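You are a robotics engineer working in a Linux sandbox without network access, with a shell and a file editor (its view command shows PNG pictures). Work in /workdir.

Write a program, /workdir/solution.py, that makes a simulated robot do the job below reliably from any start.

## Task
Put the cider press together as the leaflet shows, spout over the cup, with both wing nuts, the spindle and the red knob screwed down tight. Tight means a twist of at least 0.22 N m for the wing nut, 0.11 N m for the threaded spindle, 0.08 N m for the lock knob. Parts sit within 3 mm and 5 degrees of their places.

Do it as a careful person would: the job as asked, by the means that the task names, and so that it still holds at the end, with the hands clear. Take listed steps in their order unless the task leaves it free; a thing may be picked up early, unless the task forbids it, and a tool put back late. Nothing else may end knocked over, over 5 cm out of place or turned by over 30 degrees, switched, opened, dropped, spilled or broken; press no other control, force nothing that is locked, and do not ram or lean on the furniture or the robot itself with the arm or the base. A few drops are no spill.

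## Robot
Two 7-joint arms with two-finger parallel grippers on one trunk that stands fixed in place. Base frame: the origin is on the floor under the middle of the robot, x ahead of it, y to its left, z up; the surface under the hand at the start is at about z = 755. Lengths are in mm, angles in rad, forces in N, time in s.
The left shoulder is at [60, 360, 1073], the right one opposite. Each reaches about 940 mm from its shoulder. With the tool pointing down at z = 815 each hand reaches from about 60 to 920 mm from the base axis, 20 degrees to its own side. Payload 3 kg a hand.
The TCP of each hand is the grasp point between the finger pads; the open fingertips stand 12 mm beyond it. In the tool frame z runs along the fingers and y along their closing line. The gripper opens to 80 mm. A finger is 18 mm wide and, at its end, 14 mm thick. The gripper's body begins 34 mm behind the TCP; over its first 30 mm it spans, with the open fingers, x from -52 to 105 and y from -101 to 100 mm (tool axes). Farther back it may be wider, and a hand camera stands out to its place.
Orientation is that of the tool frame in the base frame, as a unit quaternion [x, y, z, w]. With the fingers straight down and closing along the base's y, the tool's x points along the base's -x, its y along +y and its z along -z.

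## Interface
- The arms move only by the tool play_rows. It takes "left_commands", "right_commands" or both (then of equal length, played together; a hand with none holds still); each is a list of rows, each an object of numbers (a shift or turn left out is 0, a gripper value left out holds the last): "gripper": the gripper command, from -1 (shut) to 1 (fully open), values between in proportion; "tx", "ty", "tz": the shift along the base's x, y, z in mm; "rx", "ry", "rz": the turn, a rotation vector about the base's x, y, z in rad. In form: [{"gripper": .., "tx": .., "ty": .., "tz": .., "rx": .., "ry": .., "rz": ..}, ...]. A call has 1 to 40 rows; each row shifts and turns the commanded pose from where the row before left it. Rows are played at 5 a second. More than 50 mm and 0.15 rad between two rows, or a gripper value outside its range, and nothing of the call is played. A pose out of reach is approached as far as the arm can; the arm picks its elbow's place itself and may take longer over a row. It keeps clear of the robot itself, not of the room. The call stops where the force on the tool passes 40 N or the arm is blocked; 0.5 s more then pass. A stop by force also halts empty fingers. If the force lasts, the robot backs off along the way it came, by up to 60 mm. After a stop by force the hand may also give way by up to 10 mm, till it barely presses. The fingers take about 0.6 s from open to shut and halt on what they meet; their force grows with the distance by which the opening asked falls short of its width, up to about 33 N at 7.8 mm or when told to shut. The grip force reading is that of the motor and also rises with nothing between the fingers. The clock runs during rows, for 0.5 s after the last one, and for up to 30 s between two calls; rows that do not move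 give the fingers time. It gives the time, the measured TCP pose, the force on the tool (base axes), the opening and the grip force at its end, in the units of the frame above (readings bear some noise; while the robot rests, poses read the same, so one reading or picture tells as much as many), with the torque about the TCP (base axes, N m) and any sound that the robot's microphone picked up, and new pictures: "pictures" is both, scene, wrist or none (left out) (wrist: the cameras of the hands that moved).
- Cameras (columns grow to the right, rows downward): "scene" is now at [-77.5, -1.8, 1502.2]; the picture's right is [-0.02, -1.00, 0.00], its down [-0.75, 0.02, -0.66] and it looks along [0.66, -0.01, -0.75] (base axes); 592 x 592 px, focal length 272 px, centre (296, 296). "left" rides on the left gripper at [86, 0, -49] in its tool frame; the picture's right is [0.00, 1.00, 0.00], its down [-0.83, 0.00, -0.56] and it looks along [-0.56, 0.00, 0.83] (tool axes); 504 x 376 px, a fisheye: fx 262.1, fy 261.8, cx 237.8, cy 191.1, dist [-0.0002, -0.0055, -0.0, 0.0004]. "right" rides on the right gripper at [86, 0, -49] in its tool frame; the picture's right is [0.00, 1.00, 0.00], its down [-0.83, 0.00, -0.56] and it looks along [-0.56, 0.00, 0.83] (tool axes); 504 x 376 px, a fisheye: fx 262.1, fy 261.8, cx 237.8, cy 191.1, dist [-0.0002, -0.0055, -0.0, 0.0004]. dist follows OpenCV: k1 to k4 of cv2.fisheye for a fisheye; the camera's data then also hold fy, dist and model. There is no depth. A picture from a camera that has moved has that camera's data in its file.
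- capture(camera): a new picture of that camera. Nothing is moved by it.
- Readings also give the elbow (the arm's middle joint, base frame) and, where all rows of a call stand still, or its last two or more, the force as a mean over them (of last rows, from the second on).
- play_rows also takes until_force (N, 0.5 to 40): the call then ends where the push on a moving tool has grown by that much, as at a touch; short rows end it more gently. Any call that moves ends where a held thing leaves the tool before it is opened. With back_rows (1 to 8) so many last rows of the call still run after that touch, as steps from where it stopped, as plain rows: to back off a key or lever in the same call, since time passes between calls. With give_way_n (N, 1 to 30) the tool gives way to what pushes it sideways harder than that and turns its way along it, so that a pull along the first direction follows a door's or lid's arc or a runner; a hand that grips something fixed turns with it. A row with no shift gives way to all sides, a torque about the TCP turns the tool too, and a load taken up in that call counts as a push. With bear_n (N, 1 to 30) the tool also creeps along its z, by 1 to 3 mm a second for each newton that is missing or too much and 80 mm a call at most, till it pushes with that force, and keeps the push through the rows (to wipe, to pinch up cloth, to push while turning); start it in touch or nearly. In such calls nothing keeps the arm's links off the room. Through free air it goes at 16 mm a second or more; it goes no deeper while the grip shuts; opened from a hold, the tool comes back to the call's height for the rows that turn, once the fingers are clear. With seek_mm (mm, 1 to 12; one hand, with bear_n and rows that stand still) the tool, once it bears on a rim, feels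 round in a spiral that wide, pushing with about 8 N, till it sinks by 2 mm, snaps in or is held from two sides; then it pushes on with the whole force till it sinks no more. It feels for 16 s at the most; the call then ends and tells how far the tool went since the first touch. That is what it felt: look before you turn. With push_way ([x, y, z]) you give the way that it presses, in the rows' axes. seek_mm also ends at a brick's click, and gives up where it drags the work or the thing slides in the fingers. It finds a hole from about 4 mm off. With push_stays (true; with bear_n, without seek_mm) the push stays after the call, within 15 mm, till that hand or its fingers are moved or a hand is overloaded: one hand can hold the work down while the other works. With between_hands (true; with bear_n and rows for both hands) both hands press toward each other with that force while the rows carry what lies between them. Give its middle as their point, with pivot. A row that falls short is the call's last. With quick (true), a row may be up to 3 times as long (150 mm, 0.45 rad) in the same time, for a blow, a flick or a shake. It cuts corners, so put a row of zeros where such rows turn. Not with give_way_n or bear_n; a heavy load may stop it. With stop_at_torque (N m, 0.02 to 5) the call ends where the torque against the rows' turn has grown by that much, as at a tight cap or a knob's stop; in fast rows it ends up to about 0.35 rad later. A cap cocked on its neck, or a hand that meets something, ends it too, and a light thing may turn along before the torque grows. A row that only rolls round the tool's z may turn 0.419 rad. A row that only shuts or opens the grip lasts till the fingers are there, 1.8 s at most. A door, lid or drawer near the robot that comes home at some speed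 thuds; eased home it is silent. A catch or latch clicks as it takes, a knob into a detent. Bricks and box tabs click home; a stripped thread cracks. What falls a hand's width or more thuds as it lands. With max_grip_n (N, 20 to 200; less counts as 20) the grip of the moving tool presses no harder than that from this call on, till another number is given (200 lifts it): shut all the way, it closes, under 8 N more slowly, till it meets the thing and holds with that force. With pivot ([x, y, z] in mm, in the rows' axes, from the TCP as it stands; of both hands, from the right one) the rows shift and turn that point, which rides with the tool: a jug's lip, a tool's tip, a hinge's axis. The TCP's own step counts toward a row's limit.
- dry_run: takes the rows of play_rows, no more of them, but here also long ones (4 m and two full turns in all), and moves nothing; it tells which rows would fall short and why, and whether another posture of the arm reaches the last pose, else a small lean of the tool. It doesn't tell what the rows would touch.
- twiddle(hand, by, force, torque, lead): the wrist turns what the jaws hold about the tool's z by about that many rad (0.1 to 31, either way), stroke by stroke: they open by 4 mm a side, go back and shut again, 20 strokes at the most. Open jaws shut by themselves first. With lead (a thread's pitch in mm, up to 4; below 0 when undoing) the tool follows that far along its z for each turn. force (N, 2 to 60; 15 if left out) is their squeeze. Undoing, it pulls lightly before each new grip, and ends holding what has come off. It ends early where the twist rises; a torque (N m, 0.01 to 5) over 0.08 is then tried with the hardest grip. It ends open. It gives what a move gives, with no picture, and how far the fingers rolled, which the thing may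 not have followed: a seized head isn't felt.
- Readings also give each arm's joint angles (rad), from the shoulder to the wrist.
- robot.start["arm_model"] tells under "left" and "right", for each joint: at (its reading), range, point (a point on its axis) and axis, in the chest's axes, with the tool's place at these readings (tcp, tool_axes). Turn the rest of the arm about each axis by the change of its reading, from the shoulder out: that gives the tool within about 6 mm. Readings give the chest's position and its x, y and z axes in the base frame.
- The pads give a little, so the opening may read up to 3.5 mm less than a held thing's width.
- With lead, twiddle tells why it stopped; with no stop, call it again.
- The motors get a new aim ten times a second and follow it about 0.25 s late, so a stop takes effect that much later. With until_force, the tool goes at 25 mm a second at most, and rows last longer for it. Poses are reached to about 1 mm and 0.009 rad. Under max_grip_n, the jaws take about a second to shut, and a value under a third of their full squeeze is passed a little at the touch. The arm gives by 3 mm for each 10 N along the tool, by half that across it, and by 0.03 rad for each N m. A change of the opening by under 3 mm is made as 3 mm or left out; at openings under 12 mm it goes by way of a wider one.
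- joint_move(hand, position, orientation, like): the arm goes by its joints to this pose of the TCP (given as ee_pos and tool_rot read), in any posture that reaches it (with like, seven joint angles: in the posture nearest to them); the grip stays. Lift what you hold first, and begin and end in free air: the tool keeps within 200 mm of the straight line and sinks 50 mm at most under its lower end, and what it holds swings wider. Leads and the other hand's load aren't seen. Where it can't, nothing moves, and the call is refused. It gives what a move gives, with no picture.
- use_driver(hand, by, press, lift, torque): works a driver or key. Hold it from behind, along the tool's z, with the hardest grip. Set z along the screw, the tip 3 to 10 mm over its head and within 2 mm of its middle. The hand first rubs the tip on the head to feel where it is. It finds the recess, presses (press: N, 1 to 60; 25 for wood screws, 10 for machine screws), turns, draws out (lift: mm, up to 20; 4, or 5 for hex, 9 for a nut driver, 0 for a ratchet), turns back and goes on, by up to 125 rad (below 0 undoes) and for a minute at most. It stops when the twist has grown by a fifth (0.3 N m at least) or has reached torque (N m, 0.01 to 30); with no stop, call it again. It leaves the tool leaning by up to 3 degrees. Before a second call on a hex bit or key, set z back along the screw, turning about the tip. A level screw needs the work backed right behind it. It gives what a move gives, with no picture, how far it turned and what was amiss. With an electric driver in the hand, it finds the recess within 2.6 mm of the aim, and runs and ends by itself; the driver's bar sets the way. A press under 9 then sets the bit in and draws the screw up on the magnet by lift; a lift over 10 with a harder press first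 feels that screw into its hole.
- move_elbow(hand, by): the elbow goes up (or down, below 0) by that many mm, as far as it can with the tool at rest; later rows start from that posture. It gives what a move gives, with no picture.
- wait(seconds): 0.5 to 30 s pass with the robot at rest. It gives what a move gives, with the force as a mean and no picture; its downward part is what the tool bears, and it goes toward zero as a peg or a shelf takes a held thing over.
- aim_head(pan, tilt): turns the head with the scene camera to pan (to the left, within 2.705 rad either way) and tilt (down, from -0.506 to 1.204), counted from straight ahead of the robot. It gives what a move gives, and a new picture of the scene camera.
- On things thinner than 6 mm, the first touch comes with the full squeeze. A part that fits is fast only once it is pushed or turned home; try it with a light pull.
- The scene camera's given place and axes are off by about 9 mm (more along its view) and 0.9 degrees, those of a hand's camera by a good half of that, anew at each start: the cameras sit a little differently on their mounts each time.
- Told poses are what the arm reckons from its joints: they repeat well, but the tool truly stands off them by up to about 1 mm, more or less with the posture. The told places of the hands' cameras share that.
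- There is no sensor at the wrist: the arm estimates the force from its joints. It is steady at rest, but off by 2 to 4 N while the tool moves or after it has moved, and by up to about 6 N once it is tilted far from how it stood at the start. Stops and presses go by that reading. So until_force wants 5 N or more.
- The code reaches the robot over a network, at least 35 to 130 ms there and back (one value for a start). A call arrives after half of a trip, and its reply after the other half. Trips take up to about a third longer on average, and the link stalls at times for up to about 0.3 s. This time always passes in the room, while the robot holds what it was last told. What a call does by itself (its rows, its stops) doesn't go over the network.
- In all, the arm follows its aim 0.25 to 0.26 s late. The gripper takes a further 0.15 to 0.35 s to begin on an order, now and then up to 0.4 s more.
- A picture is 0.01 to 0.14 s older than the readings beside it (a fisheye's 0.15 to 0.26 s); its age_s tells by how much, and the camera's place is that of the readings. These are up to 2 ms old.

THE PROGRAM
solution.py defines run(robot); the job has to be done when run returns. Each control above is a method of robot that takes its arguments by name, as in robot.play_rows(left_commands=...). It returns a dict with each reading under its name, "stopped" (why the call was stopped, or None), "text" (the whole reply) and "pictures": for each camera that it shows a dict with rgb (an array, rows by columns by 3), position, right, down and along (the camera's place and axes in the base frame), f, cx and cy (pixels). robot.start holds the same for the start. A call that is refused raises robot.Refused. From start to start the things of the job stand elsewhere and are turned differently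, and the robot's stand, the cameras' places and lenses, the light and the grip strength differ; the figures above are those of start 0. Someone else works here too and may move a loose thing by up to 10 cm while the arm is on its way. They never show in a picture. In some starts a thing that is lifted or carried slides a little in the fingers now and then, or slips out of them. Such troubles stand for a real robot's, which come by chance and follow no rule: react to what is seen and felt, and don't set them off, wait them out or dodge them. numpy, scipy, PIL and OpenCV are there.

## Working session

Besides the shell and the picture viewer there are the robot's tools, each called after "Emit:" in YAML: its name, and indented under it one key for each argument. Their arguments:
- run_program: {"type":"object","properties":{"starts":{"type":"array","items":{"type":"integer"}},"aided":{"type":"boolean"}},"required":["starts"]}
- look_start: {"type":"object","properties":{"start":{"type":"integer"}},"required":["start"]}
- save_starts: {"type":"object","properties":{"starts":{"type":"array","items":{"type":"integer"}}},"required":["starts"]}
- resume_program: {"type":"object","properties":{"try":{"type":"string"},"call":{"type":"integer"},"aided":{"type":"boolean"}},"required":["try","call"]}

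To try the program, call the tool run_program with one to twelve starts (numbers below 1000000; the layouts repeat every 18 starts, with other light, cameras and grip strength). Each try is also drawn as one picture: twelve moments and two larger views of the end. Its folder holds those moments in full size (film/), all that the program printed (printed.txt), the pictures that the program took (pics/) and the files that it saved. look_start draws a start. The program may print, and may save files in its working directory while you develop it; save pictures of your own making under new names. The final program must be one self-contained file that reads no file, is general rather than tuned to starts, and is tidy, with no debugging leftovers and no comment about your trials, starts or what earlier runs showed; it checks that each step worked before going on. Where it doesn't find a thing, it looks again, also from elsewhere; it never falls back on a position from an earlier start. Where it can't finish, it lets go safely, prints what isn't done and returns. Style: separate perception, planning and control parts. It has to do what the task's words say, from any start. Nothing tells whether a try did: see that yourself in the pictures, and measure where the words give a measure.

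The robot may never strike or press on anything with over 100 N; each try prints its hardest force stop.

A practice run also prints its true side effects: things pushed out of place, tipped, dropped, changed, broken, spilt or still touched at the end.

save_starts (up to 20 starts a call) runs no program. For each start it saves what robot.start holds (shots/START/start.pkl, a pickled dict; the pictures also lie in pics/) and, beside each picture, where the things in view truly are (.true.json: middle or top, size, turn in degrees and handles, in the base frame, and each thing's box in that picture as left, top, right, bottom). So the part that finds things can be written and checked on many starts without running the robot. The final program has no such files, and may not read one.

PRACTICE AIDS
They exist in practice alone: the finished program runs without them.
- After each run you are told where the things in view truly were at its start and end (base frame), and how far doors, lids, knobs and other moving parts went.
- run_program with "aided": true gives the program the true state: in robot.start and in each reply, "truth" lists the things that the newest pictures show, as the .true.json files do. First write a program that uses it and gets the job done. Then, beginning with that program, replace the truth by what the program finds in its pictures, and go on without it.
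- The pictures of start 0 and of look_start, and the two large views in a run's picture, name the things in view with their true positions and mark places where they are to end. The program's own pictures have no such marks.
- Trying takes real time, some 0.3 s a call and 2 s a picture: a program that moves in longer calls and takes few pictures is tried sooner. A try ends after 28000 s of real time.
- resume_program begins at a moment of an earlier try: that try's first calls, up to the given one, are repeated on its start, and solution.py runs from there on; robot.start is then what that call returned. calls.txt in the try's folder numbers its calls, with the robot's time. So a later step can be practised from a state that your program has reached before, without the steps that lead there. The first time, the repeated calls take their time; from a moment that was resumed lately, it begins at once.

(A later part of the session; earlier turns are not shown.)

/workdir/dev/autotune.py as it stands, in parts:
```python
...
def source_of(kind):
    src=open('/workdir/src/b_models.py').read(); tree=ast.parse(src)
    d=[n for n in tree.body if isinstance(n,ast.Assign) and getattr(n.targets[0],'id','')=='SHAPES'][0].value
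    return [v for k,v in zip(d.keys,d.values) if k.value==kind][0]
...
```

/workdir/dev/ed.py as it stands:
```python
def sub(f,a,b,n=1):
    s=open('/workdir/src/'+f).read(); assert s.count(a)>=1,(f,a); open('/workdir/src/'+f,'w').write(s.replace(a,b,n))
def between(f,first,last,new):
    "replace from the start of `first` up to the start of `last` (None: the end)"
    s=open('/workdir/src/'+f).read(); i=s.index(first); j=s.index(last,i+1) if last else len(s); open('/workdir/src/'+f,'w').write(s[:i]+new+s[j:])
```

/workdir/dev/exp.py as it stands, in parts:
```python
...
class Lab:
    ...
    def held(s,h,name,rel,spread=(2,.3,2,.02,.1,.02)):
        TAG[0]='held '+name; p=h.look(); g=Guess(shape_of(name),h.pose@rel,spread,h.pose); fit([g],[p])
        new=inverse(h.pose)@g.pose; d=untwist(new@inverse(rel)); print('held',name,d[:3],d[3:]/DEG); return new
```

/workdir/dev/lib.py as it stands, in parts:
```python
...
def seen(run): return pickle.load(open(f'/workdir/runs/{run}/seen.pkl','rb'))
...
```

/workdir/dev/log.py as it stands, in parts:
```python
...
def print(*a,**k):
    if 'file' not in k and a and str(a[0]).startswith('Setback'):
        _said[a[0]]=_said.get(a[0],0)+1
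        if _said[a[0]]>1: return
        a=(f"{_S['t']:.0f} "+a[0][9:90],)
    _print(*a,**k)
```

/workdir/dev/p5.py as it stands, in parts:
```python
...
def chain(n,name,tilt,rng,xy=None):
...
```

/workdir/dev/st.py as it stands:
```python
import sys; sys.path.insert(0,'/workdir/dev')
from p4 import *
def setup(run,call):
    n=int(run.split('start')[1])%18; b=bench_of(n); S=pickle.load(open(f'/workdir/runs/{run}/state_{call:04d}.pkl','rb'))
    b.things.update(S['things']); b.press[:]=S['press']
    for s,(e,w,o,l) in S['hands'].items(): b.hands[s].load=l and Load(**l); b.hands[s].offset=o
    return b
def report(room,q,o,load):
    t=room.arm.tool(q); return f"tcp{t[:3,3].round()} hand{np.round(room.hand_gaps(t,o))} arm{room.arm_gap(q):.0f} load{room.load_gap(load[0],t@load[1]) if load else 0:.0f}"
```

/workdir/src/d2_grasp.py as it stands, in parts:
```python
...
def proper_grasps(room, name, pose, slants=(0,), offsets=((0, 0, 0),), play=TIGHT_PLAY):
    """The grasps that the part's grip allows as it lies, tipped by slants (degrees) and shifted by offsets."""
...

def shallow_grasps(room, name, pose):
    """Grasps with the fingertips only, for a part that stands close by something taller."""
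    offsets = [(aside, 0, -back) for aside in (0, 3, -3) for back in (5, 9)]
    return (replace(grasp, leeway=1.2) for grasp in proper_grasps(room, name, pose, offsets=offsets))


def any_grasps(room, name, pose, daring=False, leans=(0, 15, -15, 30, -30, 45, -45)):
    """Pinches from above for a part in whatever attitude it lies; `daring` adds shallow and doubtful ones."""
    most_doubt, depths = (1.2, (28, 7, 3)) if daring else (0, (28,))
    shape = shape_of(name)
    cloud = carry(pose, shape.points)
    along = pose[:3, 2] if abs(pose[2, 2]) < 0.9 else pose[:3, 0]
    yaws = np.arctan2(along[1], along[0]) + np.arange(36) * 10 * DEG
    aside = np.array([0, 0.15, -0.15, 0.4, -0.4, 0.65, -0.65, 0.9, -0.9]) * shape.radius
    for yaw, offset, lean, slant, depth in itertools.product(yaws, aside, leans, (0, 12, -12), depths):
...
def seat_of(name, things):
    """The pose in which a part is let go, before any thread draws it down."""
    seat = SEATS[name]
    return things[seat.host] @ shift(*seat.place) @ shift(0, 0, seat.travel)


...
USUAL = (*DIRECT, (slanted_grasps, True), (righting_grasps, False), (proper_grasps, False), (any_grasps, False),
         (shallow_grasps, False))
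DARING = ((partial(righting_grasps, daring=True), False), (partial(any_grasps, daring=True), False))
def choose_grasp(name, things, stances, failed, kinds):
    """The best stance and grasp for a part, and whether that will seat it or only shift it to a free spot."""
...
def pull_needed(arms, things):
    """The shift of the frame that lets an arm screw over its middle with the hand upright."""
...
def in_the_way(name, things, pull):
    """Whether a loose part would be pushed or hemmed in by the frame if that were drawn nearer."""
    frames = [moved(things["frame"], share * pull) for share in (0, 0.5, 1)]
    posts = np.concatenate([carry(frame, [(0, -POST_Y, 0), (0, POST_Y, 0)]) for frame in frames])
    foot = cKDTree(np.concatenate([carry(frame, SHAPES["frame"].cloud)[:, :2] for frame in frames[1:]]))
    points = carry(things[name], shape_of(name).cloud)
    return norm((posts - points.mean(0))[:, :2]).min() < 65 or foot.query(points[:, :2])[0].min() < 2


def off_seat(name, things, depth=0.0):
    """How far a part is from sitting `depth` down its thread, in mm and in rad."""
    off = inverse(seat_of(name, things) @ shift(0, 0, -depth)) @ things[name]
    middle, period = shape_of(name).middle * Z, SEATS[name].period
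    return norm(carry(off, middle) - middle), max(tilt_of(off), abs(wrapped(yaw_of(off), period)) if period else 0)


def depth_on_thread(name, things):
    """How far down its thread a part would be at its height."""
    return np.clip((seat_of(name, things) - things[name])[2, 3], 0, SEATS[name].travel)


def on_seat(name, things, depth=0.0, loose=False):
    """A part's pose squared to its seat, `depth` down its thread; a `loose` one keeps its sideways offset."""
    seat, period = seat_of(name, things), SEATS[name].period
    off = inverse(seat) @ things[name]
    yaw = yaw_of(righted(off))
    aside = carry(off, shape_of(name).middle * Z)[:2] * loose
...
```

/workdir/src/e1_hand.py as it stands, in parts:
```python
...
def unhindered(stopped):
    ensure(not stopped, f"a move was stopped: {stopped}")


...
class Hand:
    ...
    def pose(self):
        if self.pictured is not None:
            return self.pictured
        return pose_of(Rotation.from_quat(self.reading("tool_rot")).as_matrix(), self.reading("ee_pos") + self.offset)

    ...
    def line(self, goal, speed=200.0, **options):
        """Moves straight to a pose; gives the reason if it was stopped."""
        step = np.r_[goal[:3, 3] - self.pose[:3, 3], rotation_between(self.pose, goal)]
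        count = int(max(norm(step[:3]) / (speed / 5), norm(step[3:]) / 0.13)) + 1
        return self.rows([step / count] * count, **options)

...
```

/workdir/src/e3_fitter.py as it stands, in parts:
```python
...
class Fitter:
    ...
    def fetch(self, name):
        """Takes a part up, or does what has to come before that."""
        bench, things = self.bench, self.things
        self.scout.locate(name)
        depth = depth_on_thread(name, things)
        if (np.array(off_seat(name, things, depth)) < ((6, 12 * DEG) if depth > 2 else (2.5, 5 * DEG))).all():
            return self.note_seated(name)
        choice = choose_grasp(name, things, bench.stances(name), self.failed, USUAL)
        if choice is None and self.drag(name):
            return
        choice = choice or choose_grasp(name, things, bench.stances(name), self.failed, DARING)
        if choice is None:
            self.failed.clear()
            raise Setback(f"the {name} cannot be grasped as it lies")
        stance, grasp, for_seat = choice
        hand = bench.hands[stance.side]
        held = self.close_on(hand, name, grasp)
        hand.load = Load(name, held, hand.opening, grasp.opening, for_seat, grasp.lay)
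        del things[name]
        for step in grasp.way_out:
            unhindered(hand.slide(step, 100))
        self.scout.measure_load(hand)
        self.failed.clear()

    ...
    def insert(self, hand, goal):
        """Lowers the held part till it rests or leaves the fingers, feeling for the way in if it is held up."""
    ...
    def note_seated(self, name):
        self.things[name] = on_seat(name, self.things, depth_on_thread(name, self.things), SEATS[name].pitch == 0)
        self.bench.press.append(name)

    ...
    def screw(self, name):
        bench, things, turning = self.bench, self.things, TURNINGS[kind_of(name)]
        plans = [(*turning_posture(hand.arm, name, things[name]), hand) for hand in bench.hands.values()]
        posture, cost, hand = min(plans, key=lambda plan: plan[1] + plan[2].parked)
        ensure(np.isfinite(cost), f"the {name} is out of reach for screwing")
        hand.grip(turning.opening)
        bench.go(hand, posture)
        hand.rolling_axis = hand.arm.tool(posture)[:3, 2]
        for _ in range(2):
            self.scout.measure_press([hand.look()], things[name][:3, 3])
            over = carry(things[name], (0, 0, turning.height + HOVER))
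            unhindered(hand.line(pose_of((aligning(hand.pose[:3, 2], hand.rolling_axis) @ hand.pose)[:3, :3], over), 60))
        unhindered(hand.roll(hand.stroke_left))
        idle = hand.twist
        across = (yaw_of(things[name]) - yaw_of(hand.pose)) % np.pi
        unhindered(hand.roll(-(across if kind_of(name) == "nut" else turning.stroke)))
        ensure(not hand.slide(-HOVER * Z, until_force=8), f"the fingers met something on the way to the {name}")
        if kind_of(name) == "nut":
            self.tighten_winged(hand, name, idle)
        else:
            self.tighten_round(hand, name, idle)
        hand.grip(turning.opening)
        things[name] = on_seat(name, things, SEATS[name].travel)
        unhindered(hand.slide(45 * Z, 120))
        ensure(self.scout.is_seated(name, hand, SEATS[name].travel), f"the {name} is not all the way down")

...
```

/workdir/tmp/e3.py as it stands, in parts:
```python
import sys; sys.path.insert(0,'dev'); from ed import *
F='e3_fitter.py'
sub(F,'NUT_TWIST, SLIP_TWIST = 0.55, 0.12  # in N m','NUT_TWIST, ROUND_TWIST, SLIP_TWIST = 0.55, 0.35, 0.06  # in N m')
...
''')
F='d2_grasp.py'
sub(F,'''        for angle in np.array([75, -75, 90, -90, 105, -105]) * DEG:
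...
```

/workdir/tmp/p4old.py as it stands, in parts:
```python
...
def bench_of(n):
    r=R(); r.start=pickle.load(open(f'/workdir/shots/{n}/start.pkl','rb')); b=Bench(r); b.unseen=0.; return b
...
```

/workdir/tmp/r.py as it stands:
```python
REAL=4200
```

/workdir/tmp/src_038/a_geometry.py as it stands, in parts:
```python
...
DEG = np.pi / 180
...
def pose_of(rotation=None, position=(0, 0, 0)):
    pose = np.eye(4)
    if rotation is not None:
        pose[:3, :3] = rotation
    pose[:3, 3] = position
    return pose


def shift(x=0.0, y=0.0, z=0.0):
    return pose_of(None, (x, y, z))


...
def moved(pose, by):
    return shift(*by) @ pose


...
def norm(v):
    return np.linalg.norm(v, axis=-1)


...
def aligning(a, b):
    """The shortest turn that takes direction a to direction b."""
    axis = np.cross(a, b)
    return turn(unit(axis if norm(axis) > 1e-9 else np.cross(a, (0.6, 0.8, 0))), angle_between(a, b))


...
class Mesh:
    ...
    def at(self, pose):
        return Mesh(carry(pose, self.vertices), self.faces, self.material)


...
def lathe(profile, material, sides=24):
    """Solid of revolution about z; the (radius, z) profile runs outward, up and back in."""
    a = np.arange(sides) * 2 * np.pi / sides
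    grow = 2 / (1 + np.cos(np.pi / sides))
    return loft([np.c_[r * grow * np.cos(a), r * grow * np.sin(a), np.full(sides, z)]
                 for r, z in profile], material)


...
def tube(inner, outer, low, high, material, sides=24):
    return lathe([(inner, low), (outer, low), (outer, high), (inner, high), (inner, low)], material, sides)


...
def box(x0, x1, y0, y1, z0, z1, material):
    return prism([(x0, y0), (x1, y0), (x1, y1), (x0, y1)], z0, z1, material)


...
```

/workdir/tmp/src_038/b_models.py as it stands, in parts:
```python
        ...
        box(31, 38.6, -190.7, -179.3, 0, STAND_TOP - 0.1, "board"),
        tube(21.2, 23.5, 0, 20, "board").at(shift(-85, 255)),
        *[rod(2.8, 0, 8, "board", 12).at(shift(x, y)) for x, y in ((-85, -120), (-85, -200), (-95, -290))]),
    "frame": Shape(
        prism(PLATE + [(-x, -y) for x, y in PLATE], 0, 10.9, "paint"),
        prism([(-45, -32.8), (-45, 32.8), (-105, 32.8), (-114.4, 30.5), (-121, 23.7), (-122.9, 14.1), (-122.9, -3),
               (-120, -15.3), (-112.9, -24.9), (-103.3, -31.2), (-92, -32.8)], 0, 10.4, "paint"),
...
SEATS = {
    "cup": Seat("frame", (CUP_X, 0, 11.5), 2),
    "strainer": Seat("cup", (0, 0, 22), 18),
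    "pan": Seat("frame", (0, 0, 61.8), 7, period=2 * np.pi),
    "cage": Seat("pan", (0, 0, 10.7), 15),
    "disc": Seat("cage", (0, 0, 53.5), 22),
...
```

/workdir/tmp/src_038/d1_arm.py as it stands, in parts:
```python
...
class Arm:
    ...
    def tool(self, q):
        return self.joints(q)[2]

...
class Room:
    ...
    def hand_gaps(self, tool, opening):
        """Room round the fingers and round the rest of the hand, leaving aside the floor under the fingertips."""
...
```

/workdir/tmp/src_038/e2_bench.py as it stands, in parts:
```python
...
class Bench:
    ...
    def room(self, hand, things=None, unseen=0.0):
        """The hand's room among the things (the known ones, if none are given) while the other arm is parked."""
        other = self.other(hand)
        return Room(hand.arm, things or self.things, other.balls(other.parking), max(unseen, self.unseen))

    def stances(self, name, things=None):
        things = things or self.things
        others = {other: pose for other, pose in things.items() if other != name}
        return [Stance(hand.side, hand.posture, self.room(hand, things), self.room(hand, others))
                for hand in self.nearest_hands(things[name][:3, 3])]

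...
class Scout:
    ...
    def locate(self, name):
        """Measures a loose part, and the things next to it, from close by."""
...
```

View /workdir/tmp/a.png

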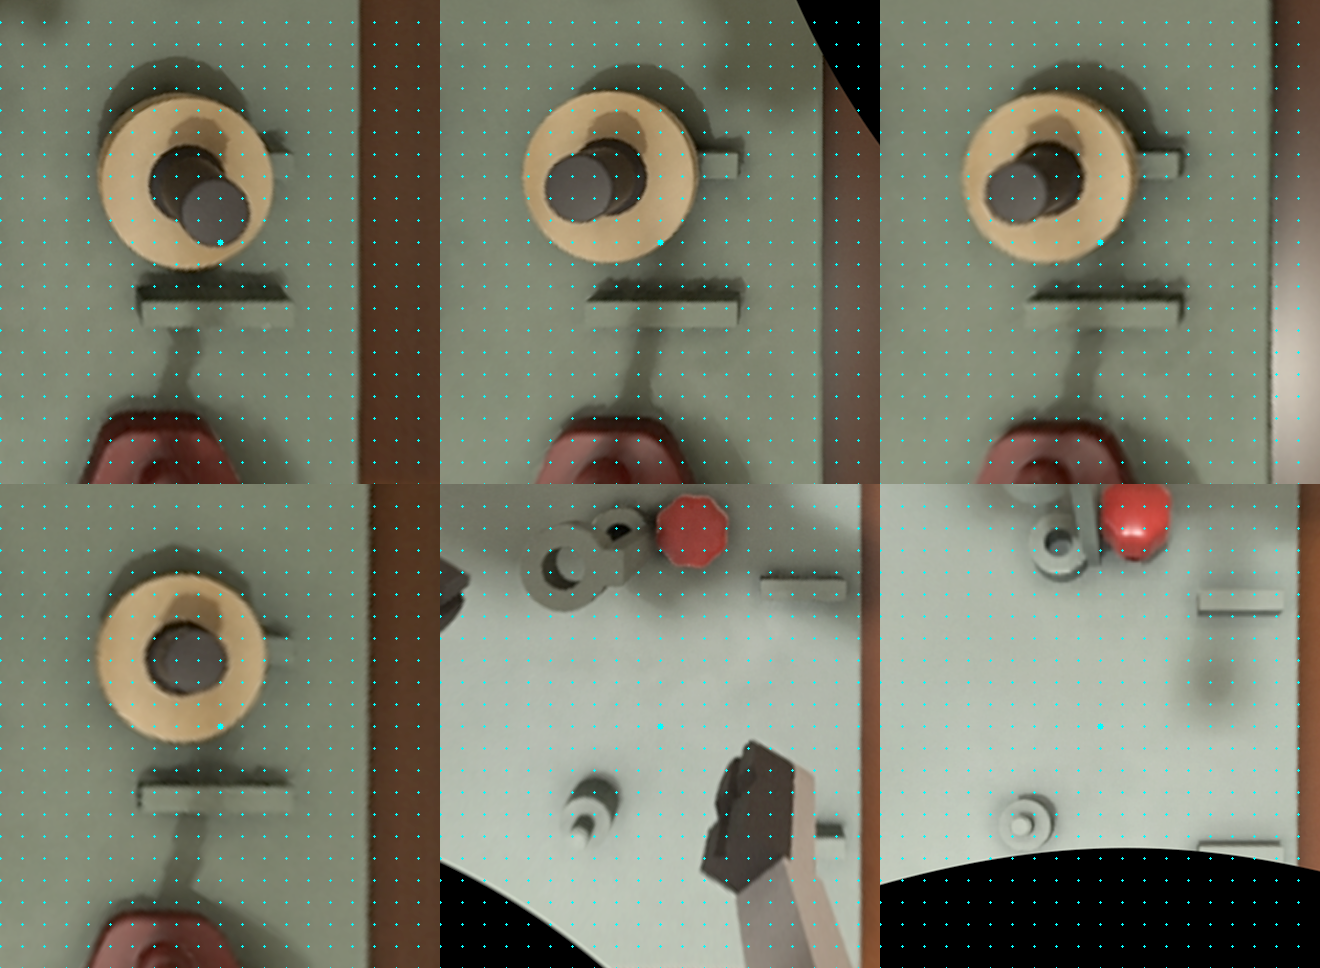

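```bash
cd /workdir; python3 - <<'E'
import sys; sys.path.insert(0,'dev')
from ed import *
sub('b_models.py',"""        tube(21.2, 23.5, 0, 20, "board").at(shift(-85, 255)),
""","""        tube(21.2, 23.5, 0, 20, "board").at(shift(-85, 255)),
        *[box(25, 95, y - 6, y + 6, 0, 13, "board") for y in (176, 244)],
        *[box(85, 125, y - 5, y + 5, 0, 8, "board") for y in (-215, -325)],
        lathe([(0, 0), (9.5, 0), (9.5, 11.5), (3.5, 11.5), (3.5, 20), (0, 20)], "board", 16).at(shift(5, -315)),
""")
f='d2_grasp.py'
between(f,"def shallow_grasps(","def any_grasps(",'''def cramped_grasps(room, name, pose):
    """Grasps with the fingertips only or off centre, for a part that stands close by something taller."""
    shallow = proper_grasps(room, name, pose, offsets=[(aside, 0, -back) for aside in (0, 3, -3) for back in (5, 9)])
    off_centre = proper_grasps(room, name, pose, (10, -10, 20, -20), (4 * X, -4 * X))
    return (replace(grasp, leeway=1.2) for grasp in itertools.chain(shallow, off_centre))


''')
sub(f,"(shallow_grasps, False))","(cramped_grasps, False))")
sub(f,"""    return norm((posts - points.mean(0))[:, :2]).min() < 65 or foot.query(points[:, :2])[0].min() < 2""",
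"""    behind = (points.mean(0) - frames[-1][:3, 3])[0] > 0
    nearest_post = norm((posts - points.mean(0))[:, :2]).min()
    return nearest_post < (110 if behind else 65) or foot.query(points[:, :2])[0].min() < 2""")
f='e3_fitter.py'
sub(f,"""        depth = depth_on_thread(name, things)
        if (np.array(off_seat(name, things, depth)) < ((6, 12 * DEG) if depth > 2 else (2.5, 5 * DEG))).all():
            return self.note_seated(name)
        choice = choose_grasp(name, things, bench.stances(name), self.failed, USUAL)
""","""        due = SEATS[name].host in bench.press
        if due and about_seated(name, things):
            return self.note_seated(name)
        kinds = [(kind, for_seat and due) for kind, for_seat in USUAL]
        choice = choose_grasp(name, things, bench.stances(name), self.failed, kinds)
""")
sub(f,"""            unhindered(hand.line(pose_of((aligning(hand.pose[:3, 2], hand.rolling_axis) @ hand.pose)[:3, :3], over), 60))
""","""            aligned = aligning(hand.pose[:3, 2], hand.rolling_axis) @ hand.pose
            unhindered(hand.line(pose_of(aligned[:3, :3], over), 60))
""")
sub('d2_grasp.py','''    return np.clip((seat_of(name, things) - things[name])[2, 3], 0, SEATS[name].travel)
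''','''    return np.clip((seat_of(name, things) - things[name])[2, 3], 0, SEATS[name].travel)


def about_seated(name, things):
    """Whether a part that has been found is on its seat already, or part way down its thread."""
    depth = depth_on_thread(name, things)
    return (np.array(off_seat(name, things, depth)) < ((6, 12 * DEG) if depth > 2 else (2.5, 5 * DEG))).all()
''')
E
cat src/e2_bench.py
cat > tmp/t1.py <<'E'
import sys; sys.path.insert(0,'/workdir/dev')
from st import *
b=setup('038_start27',33); S=pickle.load(open('/workdir/runs/038_start27/seen.pkl','rb')); T=b.things
pull=pull_needed([h.arm for h in b.hands.values()],T); print(pull,[n for n in ("nut 1", "nut 2", "knob", "cup", "strainer", "disc") if n in T and in_the_way(n,T,pull)], list(T))
for d in ((0,0,0),(-2.2,-1,0),(1,1,0)):
    b.things['knob']=moved(S[74]['pose'],np.array(d))
    t0=time.time(); c=choose_grasp('knob',b.things,b.stances('knob'),[],[(k,False) for k,_ in USUAL])
    print(d, c and (c[0].side,c[2],round(c[1].cost,1),c[1].style,c[1].held[:3,3].round(1),c[1].tool[:3,1:3].T.round(2),c[0].room.hand_gaps(c[1].tool,c[1].opening),c[1].way_out),round(time.time()-t0))
for run in ('038_start20','038_start23','038_start28'):
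    b=setup(run,33); T=b.things; pull=pull_needed([h.arm for h in b.hands.values()],T); print(run,pull,[n for n in ("nut 1", "nut 2", "knob", "cup", "strainer", "disc") if n in T and in_the_way(n,T,pull)])
E
python3 tmp/t1.py
```

```text
# ======================================================================================
# Control: moving about the bench, and looking for things
# ======================================================================================

class Bench:
    """Both hands, and what is known of the things before them."""

    def __init__(self, robot):
        self.link = Link(robot)
        self.hands = {side: Hand(self.link, side) for side in ("right", "left")}
        self.things = {}
        self.press = ["frame"]  # and the parts that sit on it
        self.press_lost = False
        self.unseen = PRESS_HEIGHT  # over the table; up to it there may be things that have not been found

    def other(self, hand):
        return next(other for other in self.hands.values() if other is not hand)

    @property
    def holder(self):
        """The hand that holds a part, if one does."""
        return next((hand for hand in self.hands.values() if hand.load), None)

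    def nearest_hands(self, place):
        return sorted(self.hands.values(), key=lambda hand: norm(hand.arm.shoulder - place) + 40 * hand.parked)

    def room(self, hand, things=None, unseen=0.0):
        """The hand's room among the things (the known ones, if none are given) while the other arm is parked."""
        other = self.other(hand)
        return Room(hand.arm, things or self.things, other.balls(other.parking), max(unseen, self.unseen))

    def stances(self, name, things=None):
        things = things or self.things
        others = {other: pose for other, pose in things.items() if other != name}
        return [Stance(hand.side, hand.posture, self.room(hand, things), self.room(hand, others))
                for hand in self.nearest_hands(things[name][:3, 3])]

    def travel(self, hand, posture):
        other = self.other(hand)
        room = Room(hand.arm, self.things, other.balls(other.posture), self.unseen)
        path = plan_path(room, hand.posture, posture, hand.opening, hand.load and hand.load.body)
        if path is None:
            hand.arm.shunned.append(posture)
            raise Setback(f"the {hand.side} arm has no free path")
        for waypoint in path:
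            unhindered(hand.swing(waypoint))

    def park(self, hand):
        if not hand.parked:
            self.travel(hand, hand.parking)

    def go(self, hand, posture):
        self.park(self.other(hand))
        self.travel(hand, posture)

    def move_press(self, frame):
        change = frame @ inverse(self.things["frame"])
        for name in self.press:
            self.things[name] = change @ self.things[name]

    def middle(self, name):
        return carry(self.things[name], shape_of(name).middle)


class Scout:
    """Takes the cameras to where they can see, and keeps the bench's knowledge up to date."""

    SEARCH_ORDER = ("pan", "beam", "cage", "wheel", "cup", "disc", "strainer", "knob", "spindle", "nut 1", "nut 2")
    STATIONS = [(x, y, 0) for x in (-110, 110) for y in (-380, -190, 0, 190, 380)]

    def __init__(self, bench):
        self.bench, self.things = bench, bench.things

    def look_round(self, target, distance, count, hands=None, earlier=()):
        """Up to `count` pictures of the target points from different sides, by the nearest hand that can."""
        bench, pictures = self.bench, []
        for hand in hands or bench.nearest_hands(target.mean(0)):
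            room = bench.room(hand, unseen=75)
            while len(pictures) < count:
                eyes = [picture.eye for picture in (*earlier, *pictures)]
                views = (plan_view(room, hand.posture, target, far, hand.opening, eyes, bodies_of(self.things))
                         for far in (distance, max(distance, 300)))
                posture = next((view for view in views if view is not None), None)
                if posture is None:
                    break
                bench.go(hand, posture)
                pictures.append(hand.look())
        return pictures

    def find_board(self):
        link = self.bench.link
        for aim in (None, (0, 0.7), (0.45, 0.8), (-0.45, 0.8), (0, 1.05)):
            reply = link.call("aim_head", pan=aim[0], tilt=aim[1]) if aim else link.robot.start
            pictures = [Picture(reply["pictures"]["scene"], Mount())]
            board, contrast = board_contrast(pictures, (650, 0, TABLE_Z + BOARD_THICK), 450, 15,
                                             np.arange(-40, 41, 8) * DEG)
            if contrast > 0.2:
                return board_contrast(pictures, board[:3, 3], 20, 5, yaw_of(board) + np.arange(-5, 6) * DEG)[0]
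        raise Setback("the board is not in sight")

    def survey(self):
        """Finds the board and the frame, sets the hands' cameras by them, and finds the loose parts."""
        bench, things, seen = self.bench, self.things, []
        things["board"] = self.find_board()
        for hand in bench.hands.values():
            half, middle = (carry(things["board"], [(-20, y * np.sign(hand.arm.shoulder[1]), 0)]) for y in (200, 0))
            pictures = self.look_round(half, 370, 3, [hand])
            pictures += self.look_round(middle, 370, 1, [hand], pictures[-1:])
            ensure(len(pictures) > 1, "the board is out of reach")
            hand.mount.error = np.eye(4)
            board, frame = calibrate(pictures, things["board"])
            ensure(frame.sound, "the frame is not in sight")
            things.update(board=board, stands=board, frame=frame.pose)
            seen += pictures
        for name in self.SEARCH_ORDER:
            match = find_part(name, seen, things, things["board"][:3, 3], (240, 500))
            if match:
                things[name] = match.pose
        bench.unseen = 0.0

    def leads(self, name):
        """Places where a part may be: where it was last known, then what a search further afield turns up."""
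        stations = [*carry(self.things["board"], self.STATIONS), carry(self.things["frame"], SHOULDER_Z * Z)]
        if name in self.things:
            last = self.bench.middle(name)
            yield last
            stations = [last, *sorted(stations, key=lambda station: norm((station - last)[:2]))]
        for station in stations:
            pictures = self.look_round(station[None], 320, 2)
            match = pictures and find_part(name, pictures, self.things, station, (170, 170))
            if match:
                self.things[name] = match.pose
                yield self.bench.middle(name)

    def locate(self, name):
        """Measures a loose part, and the things next to it, from close by."""
        shape = shape_of(name)
        for place in self.leads(name):
            for _ in range(2):
                target = place + 0.4 * shape.radius * np.array([X, -X, Y, -Y, Z / 4])
                pictures = self.look_round(target, 150 + 1.1 * shape.radius, 2)
                match = pictures and find_part(name, pictures, self.things, place, (120, 120))
                if not match:
                    break
                self.things[name] = match.pose
                if norm(self.bench.middle(name) - place) < 40:
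                    self.renew_neighbours(name, pictures)
                    return
                place = self.bench.middle(name)
        raise Setback(f"the {name} is not to be found")

    def renew_neighbours(self, name, pictures):
        bench, things = self.bench, self.things
        for other in self.SEARCH_ORDER:
            if other == name or other in bench.press or other not in things:
                continue
            if norm(bench.middle(other) - bench.middle(name)) < shape_of(name).radius + shape_of(other).radius + 45:
                match = track(other, pictures, things, (3, 3, 1, 0.05, 0.05, 0.1))
                if not match.sound and match.seen > 0.25:
                    match = find_part(other, pictures, things, bench.middle(other), (120, 120))
                if match and match.sound:
                    things[other] = match.pose

    def measure_press(self, pictures, at):
        match = track_press(pictures, self.things, self.bench.press, at)
        self.bench.press_lost = match.edges < 0.27
        ensure(not self.bench.press_lost, "the press is not where it was")
        self.bench.move_press(match.pose)

    def find_press(self):
        """Searches for the press from high above, with a hand that is free."""
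        bench, things = self.bench, self.things
        place, bench.unseen = things["frame"][:3, 3], PRESS_HEIGHT
        hands = [hand for hand in bench.nearest_hands(place) if not hand.load]
        pictures = self.look_round(place[None] + 60 * Z, 380, 3, hands)
        bench.unseen = 0.0
        ensure(pictures, "the press cannot be looked at")
        views = [View(picture, SHAPES["frame"], things, bench.press) for picture in pictures]
        match = search_frame(views, things["board"], things["frame"])
        if match.edges > 0.2:
            bench.move_press(match.pose)
        self.measure_press(pictures, things["frame"][:3, 3])

    def measure_load(self, hand):
        """Looks at the part in a hand; gives the picture, in which that part hides what is behind it."""
        load, picture = hand.load, hand.look()
        ensure(still_held(hand), f"the {load.name} has slipped out")
        match = find_held(load.name, picture, self.things, load.held)
        if match.edges > 0.2:
            load.held = inverse(picture.tool) @ match.pose
        picture.blockers.append((shape_of(load.name), picture.tool @ load.held))
        return picture

    def misfit(self, name, pictures, depth):
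        """Measures a part that has been put on the press; gives how far it is off its seat in mm and in rad."""
        things, seat = self.things, SEATS[name]
        self.measure_press(pictures, self.bench.middle(name))
        if seat.pitch:  # the thread centres the part: what is in doubt is how far down it is, and how it is turned
            turns = np.arange(6 if kind_of(name) == "nut" else 1) * 30 * DEG
            changes = [shift(0, 0, depth - down) @ turn(Z, angle)
                       for down in np.linspace(0, seat.travel, 4) for angle in turns]
            match = track(name, pictures, things, (0.7, 0.7, 2, 0.02, 0.02, 0.2), changes)
        else:
            match = track(name, pictures, things, (2, 2, 1, 0.05, 0.05, 0.2))
        if not match.sound:
            return np.inf, np.inf
        things[name] = match.pose
        return off_seat(name, things, depth)

    def is_seated(self, name, hand, depth=0.0):
        """Whether a part sits in its place, `depth` down its thread; in doubt it is also seen from elsewhere."""
        expected, pictures = inverse(self.things["frame"]) @ self.things[name], [hand.look()]
        for more in (0, 2):
            self.things[name] = self.things["frame"] @ expected
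            pictures += self.look_round(self.bench.middle(name)[None], 190, more, [hand], pictures)
            distance, angle = self.misfit(name, pictures, depth)
            if distance < (2.8 if more else 2.0) and angle < (6 if more else 4.5) * DEG:
                return True
        return False


def still_held(hand):
    return hand.opening > max(hand.load.width - 12, 0.45 * hand.load.width)
[-39.97 -18.4    0.  ] ['knob'] ['board', 'stands', 'frame', 'pan', 'beam', 'cage', 'wheel', 'cup', 'disc', 'strainer', 'knob', 'spindle', 'nut 1', 'nut 2']
(0, 0, 0) ('right', False, np.float64(10.8), (-10, 1, 0), array([ 0.6,  0. , 23.2]), array([[ 0.35,  0.92,  0.17],
       [-0.11,  0.22, -0.97]]), (np.float64(6.5528764724731445), np.float64(3.9918880462646484)), [array([ 0.  ,  0.  , 72.99])]) 33
(-2.2, -1, 0) ('right', False, np.float64(14.2), (0, 1, 0), array([ 0. ,  0. , 32.5]), array([[ 0.32,  0.95, -0.  ],
       [-0.  , -0.  , -1.  ]]), (np.float64(7.435581207275391), np.float64(2.495046615600586)), [array([0., 0., 8.]), array([10.  , 17.32,  0.  ]), array([ 0.  ,  0.  , 72.99])]) 33
(1, 1, 0) ('right', False, np.float64(10.3), (-10, 1, 0), array([ 0.6,  0. , 23.2]), array([[ 0.35,  0.92,  0.17],
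       [-0.11,  0.22, -0.97]]), (np.float64(6.342719554901123), np.float64(4.605550765991211)), [array([ 0.  ,  0.  , 72.99])]) 34
038_start20 [-40.   -18.33   0.  ] []Traceback (most recent call last):
  File "/workdir/tmp/t1.py", line 10, in <module>
    b=setup(run,33); T=b.things; pull=pull_needed([h.arm for h in b.hands.values()],T); print(run,pull,[n for n in ("nut 1", "nut 2", "knob", "cup", "strainer", "disc") if n in T and in_the_way(n,T,pull)])
  File "/workdir/dev/st.py", line 4, in setup
    n=int(run.split('start')[1])%18; b=bench_of(n); S=pickle.load(open(f'/workdir/runs/{run}/state_{call:04d}.pkl','rb'))
                                                                  ~~~~^^^^^^^^^^^^^^^^^^^^^^^^^^^^^^^^^^^^^^^^^^^^^^^^^^
FileNotFoundError: [Errno 2] No such file or directory: '/workdir/runs/038_start23/state_0033.pkl'
```

```bash
cd /workdir; for r in 19 29 20 27; do echo "-- $r"; awk '/== tighten_round/{p=1; printf "\n%s: ",$5} /== misfit/{p=0} p&&/play/{ t=""; for(i=1;i<=NF;i++){ if($i ~ /^Tz/) t=substr($i,3); if($i ~ /^o[0-9]/) o=substr($i,2)}; k="g"; if($0 ~ /R \[/){ split($0,a,"R \\["); split(a[2],b,"\\]"); n=split(b[1],c," "); k=int(c[n])}; s=($0 ~ /stopped/)?"!":""; printf "%s%s:%s ",k,s,t }' runs/038_start$r/log.txt; echo; done; grep -c "p\[0, 1, 2.*NONE" runs/03[78]_start*/log.txt | grep -v ":0"; grep -h "p\[0, 1, 2.*NONE" runs/03[78]_start*/log.txt
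```

```text
-- 19

spindle: g:0.1 -253:0.09 g:0.11 251:0.09 g:0.08 -252:0.04 g:0.03 252:0.18 g:0.17 -251:0.07 g:0.11 251:0.1 g:0.03 -251:0.07 g:0.1 251:0.05 g:0.16 -252:0.07 g:0.08 252:0.03 g:0.07 -251:0.06 g:0.07 251:0.02 g:0.04 -251:0.11 g:0.09 251:0.04 g:0.07 -251:0.02 g:0.0 251:0.04 g:0.03 -252:0.34 g:0.09 251:0.1 g:0.12 -251:0.17 -4:0.25 -4:0.15 -4:0.15 -4:0.12 -4:0.1 -4:0.42 -4:0.29 -4:0.21 -4:0.19 -4:0.22 -4:0.06 g:-0.01 g:-0.01 g:-0.08 
knob: g:0.11 -255:-0.01 g:0.01 254:-0.01 g:-0.01 -253:-0.03 g:-0.03 253:0.04 g:0.04 -253:0.1 g:0.09 253:0.02 g:0.03 -253:0.12 g:0.14 253:-0.05 g:-0.01 -253:-0.08 g:-0.02 253:0.09 g:0.07 -253:0.12 g:0.12 253:0.01 g:0.01 -253:0.04 g:0.02 253:0.07 g:0.11 -253:0.15 g:0.1 253:0.1 g:0.1 -253:0.41 g:-0.06 253:0.07 g:0.07 -254:0.4 g:0.01 g:0.01 g:0.1 
-- 29

spindle: g:0.06 -253:0.19 g:0.18 251:-0.04 g:-0.06 -252:-0.04 g:-0.02 251:-0.14 g:0.1 -251:0.07 g:-0.18 251:0.03 g:-0.08 -251:-0.11 g:-0.14 251:0.05 g:-0.02 -251:-0.17 g:-0.06 251:0.17 g:-0.13 -252:-0.37 g:-0.39 252:-0.23 g:-0.17 -251:0.0 g:0.07 251:-0.04 g:-0.06 -252:-0.01 g:0.01 251:-0.15 g:-0.12 -251!:0.0 -4:0.08 -4:-0.04 -4:0.23 -4:0.2 -4:0.17 -4:0.11 -4:0.55 g:-0.13 g:-0.12 g:-0.19 
knob: g:0.13 -255:0.06 g:0.07 254:0.09 g:-0.05 -254:-0.03 g:-0.18 254:-0.2 g:-0.03 -253:0.03 g:-0.08 253:-0.2 g:-0.13 -254:-0.01 g:0.02 254:-0.16 g:-0.14 -253:-0.1 g:-0.16 253:-0.19 g:-0.2 -254:0.07 g:0.07 253:0.06 g:0.06 -253:-0.01 g:-0.13 253:-0.06 g:0.01 -254:-0.07 g:-0.2 253:-0.05 g:-0.1 -253!:0.09 -4:0.07 -4:0.06 -4:-0.15 -4:0.3 -4:0.29 -4:0.28 -4:0.44 g:-0.06 g:-0.05 g:-0.33 
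-- 20

spindle: g:0.04 -256:0.02 g:0.02 254:0.11 g:0.11 -254:0.05 g:0.07 254:0.13 g:0.18 -254:0.03 g:0.06 254:0.02 g:0.0 -253:0.04 g:0.07 254:0.06 g:0.1 -254:0.0 g:0.01 254:0.09 g:0.1 -254:-0.02 g:-0.01 254:0.0 g:0.04 -254:0.05 g:0.09 254:0.14 g:0.11 -254:0.1 g:0.07 254:0.0 g:0.01 -254!:0.08 -4:0.21 -4:0.22 -4:0.24 -4:0.31 -4:0.19 -4:0.59 g:0.1 g:0.1 g:0.05 
-- 27

spindle: g:0.22 -255:0.1 g:0.13 253:0.11 g:0.15 -254:0.13 g:0.14 254:0.04 g:0.02 -253:0.22 g:0.23 253:0.13 g:0.1 -253:0.05 g:0.09 253:0.05 g:0.22 -253:0.13 g:0.14 253:0.05 g:0.09 -253:0.03 g:0.04 253:0.11 g:0.11 -253:0.08 g:0.09 253:0.03 g:-0.01 -253:0.25 g:0.23 253:0.07 g:0.09 -253!:0.04 -4:0.2 -4:0.24 -4:0.18 -4:0.35 -4:0.18 -4:0.47 -4:0.64 g:0.19 g:0.19 g:-0.04 
runs/038_start21/log.txt:1
runs/038_start31/log.txt:1
  56.9 [3] find wheel p[0, 1, 2, 3, 4, 5, 6, 7] NONE 25.5s
  51.8 [10] find nut 2 p[0, 1, 2, 3, 4, 5, 6, 7] NONE 3.9s
```

```bash
cd /workdir; python3 - <<'E'
import sys; sys.path.insert(0,'dev')
from ed import *
sub('e2_bench.py',"""                things[name] = match.pose
        bench.unseen = 0.0
""","""                things[name] = match.pose
        bench.unseen = 0.0
        for name in self.SEARCH_ORDER:
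            if name not in things:
                with suppress(Setback):  # it is searched for again when its turn comes
                    self.locate(name)
""")
E
sh dev/build.sh; python3 dev/lint.py solution.py | grep -v "unused local"; awk 'length>120' src/*.py
cat > tmp/t4.py <<'E'
import sys; sys.path.insert(0,'/workdir/dev')
from st import *
import os,glob
for run,names in (('038_start25',['pan']),('038_start29',['beam','wheel']),('038_start20',['beam','wheel']),('038_start18',['pan'])):
    for name in names:
        n,T,post=pickle.load(open(f'/workdir/runs/{run}/plan_{name}.pkl','rb')); b=bench_of(int(run.split('start')[1])%18); b.things.update(T)
        c=choose_grasp(name,b.things,b.stances(name),[],USUAL); print(run,name,c and (c[0].side,c[2],round(c[1].cost,1),c[1].style,np.round(c[1].way_out).tolist()))
    os.system(f"grep 'GRASP [pbw]' /workdir/runs/{run}/log.txt")
E
python3 tmp/t4.py; printf "REAL=3900\n" > tmp/r.py; sh dev/build.sh dev/log.py tmp/r.py
```

```text
unknown attrs set()
  96.1 GRASP pan left seat=True cost4.7 [   0    1 -153] w3.9 o22.5 out[[0.0, 0.0, 67.0]] 0.6s
 105.0 GRASP beam right seat=True cost3.4 [0 1 0] w35.8 o50.8 out[[0.0, 0.0, 66.0]] 0.4s
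 129.5 GRASP beam right seat=True cost4.2 [-20   1   0] w35.8 o50.8 out[[0.0, 0.0, 66.0]] 0.2s
 328.9 GRASP wheel right seat=True cost4.4 [0 0 0] w60.7 o70.6 out[[0.0, 0.0, 63.0]] 1.3s
 148.8 GRASP beam right seat=True cost6.0 [0 1 0] w35.8 o50.8 out[[0.0, 0.0, 67.0]] 0.6s
 340.7 GRASP wheel right seat=True cost4.9 [0 0 0] w60.7 o70.6 out[[0.0, 0.0, 62.0]] 0.9s
  98.5 GRASP pan left seat=True cost4.8 [  0   0 -20] w4.2 o22.5 out[[0.0, 0.0, 67.0]] 0.7s
038_start25 pan ('left', True, np.float64(5.3), (0, 1, -153), [[0.0, 0.0, 67.0]])
038_start29 beam ('right', True, np.float64(3.9), (-10, 1, 0), [[0.0, 0.0, 66.0]])
038_start29 wheel ('right', True, np.float64(4.8), (0, 0, 0), [[0.0, 0.0, 63.0]])
038_start20 beam ('right', True, np.float64(6.9), (0, 1, 0), [[0.0, 0.0, 67.0]])
038_start20 wheel ('right', True, np.float64(5.4), (0, 0, 0), [[0.0, 0.0, 62.0]])
038_start18 pan ('left', True, np.float64(5.0), (0, 0, -20), [[0.0, 0.0, 67.0]])
```

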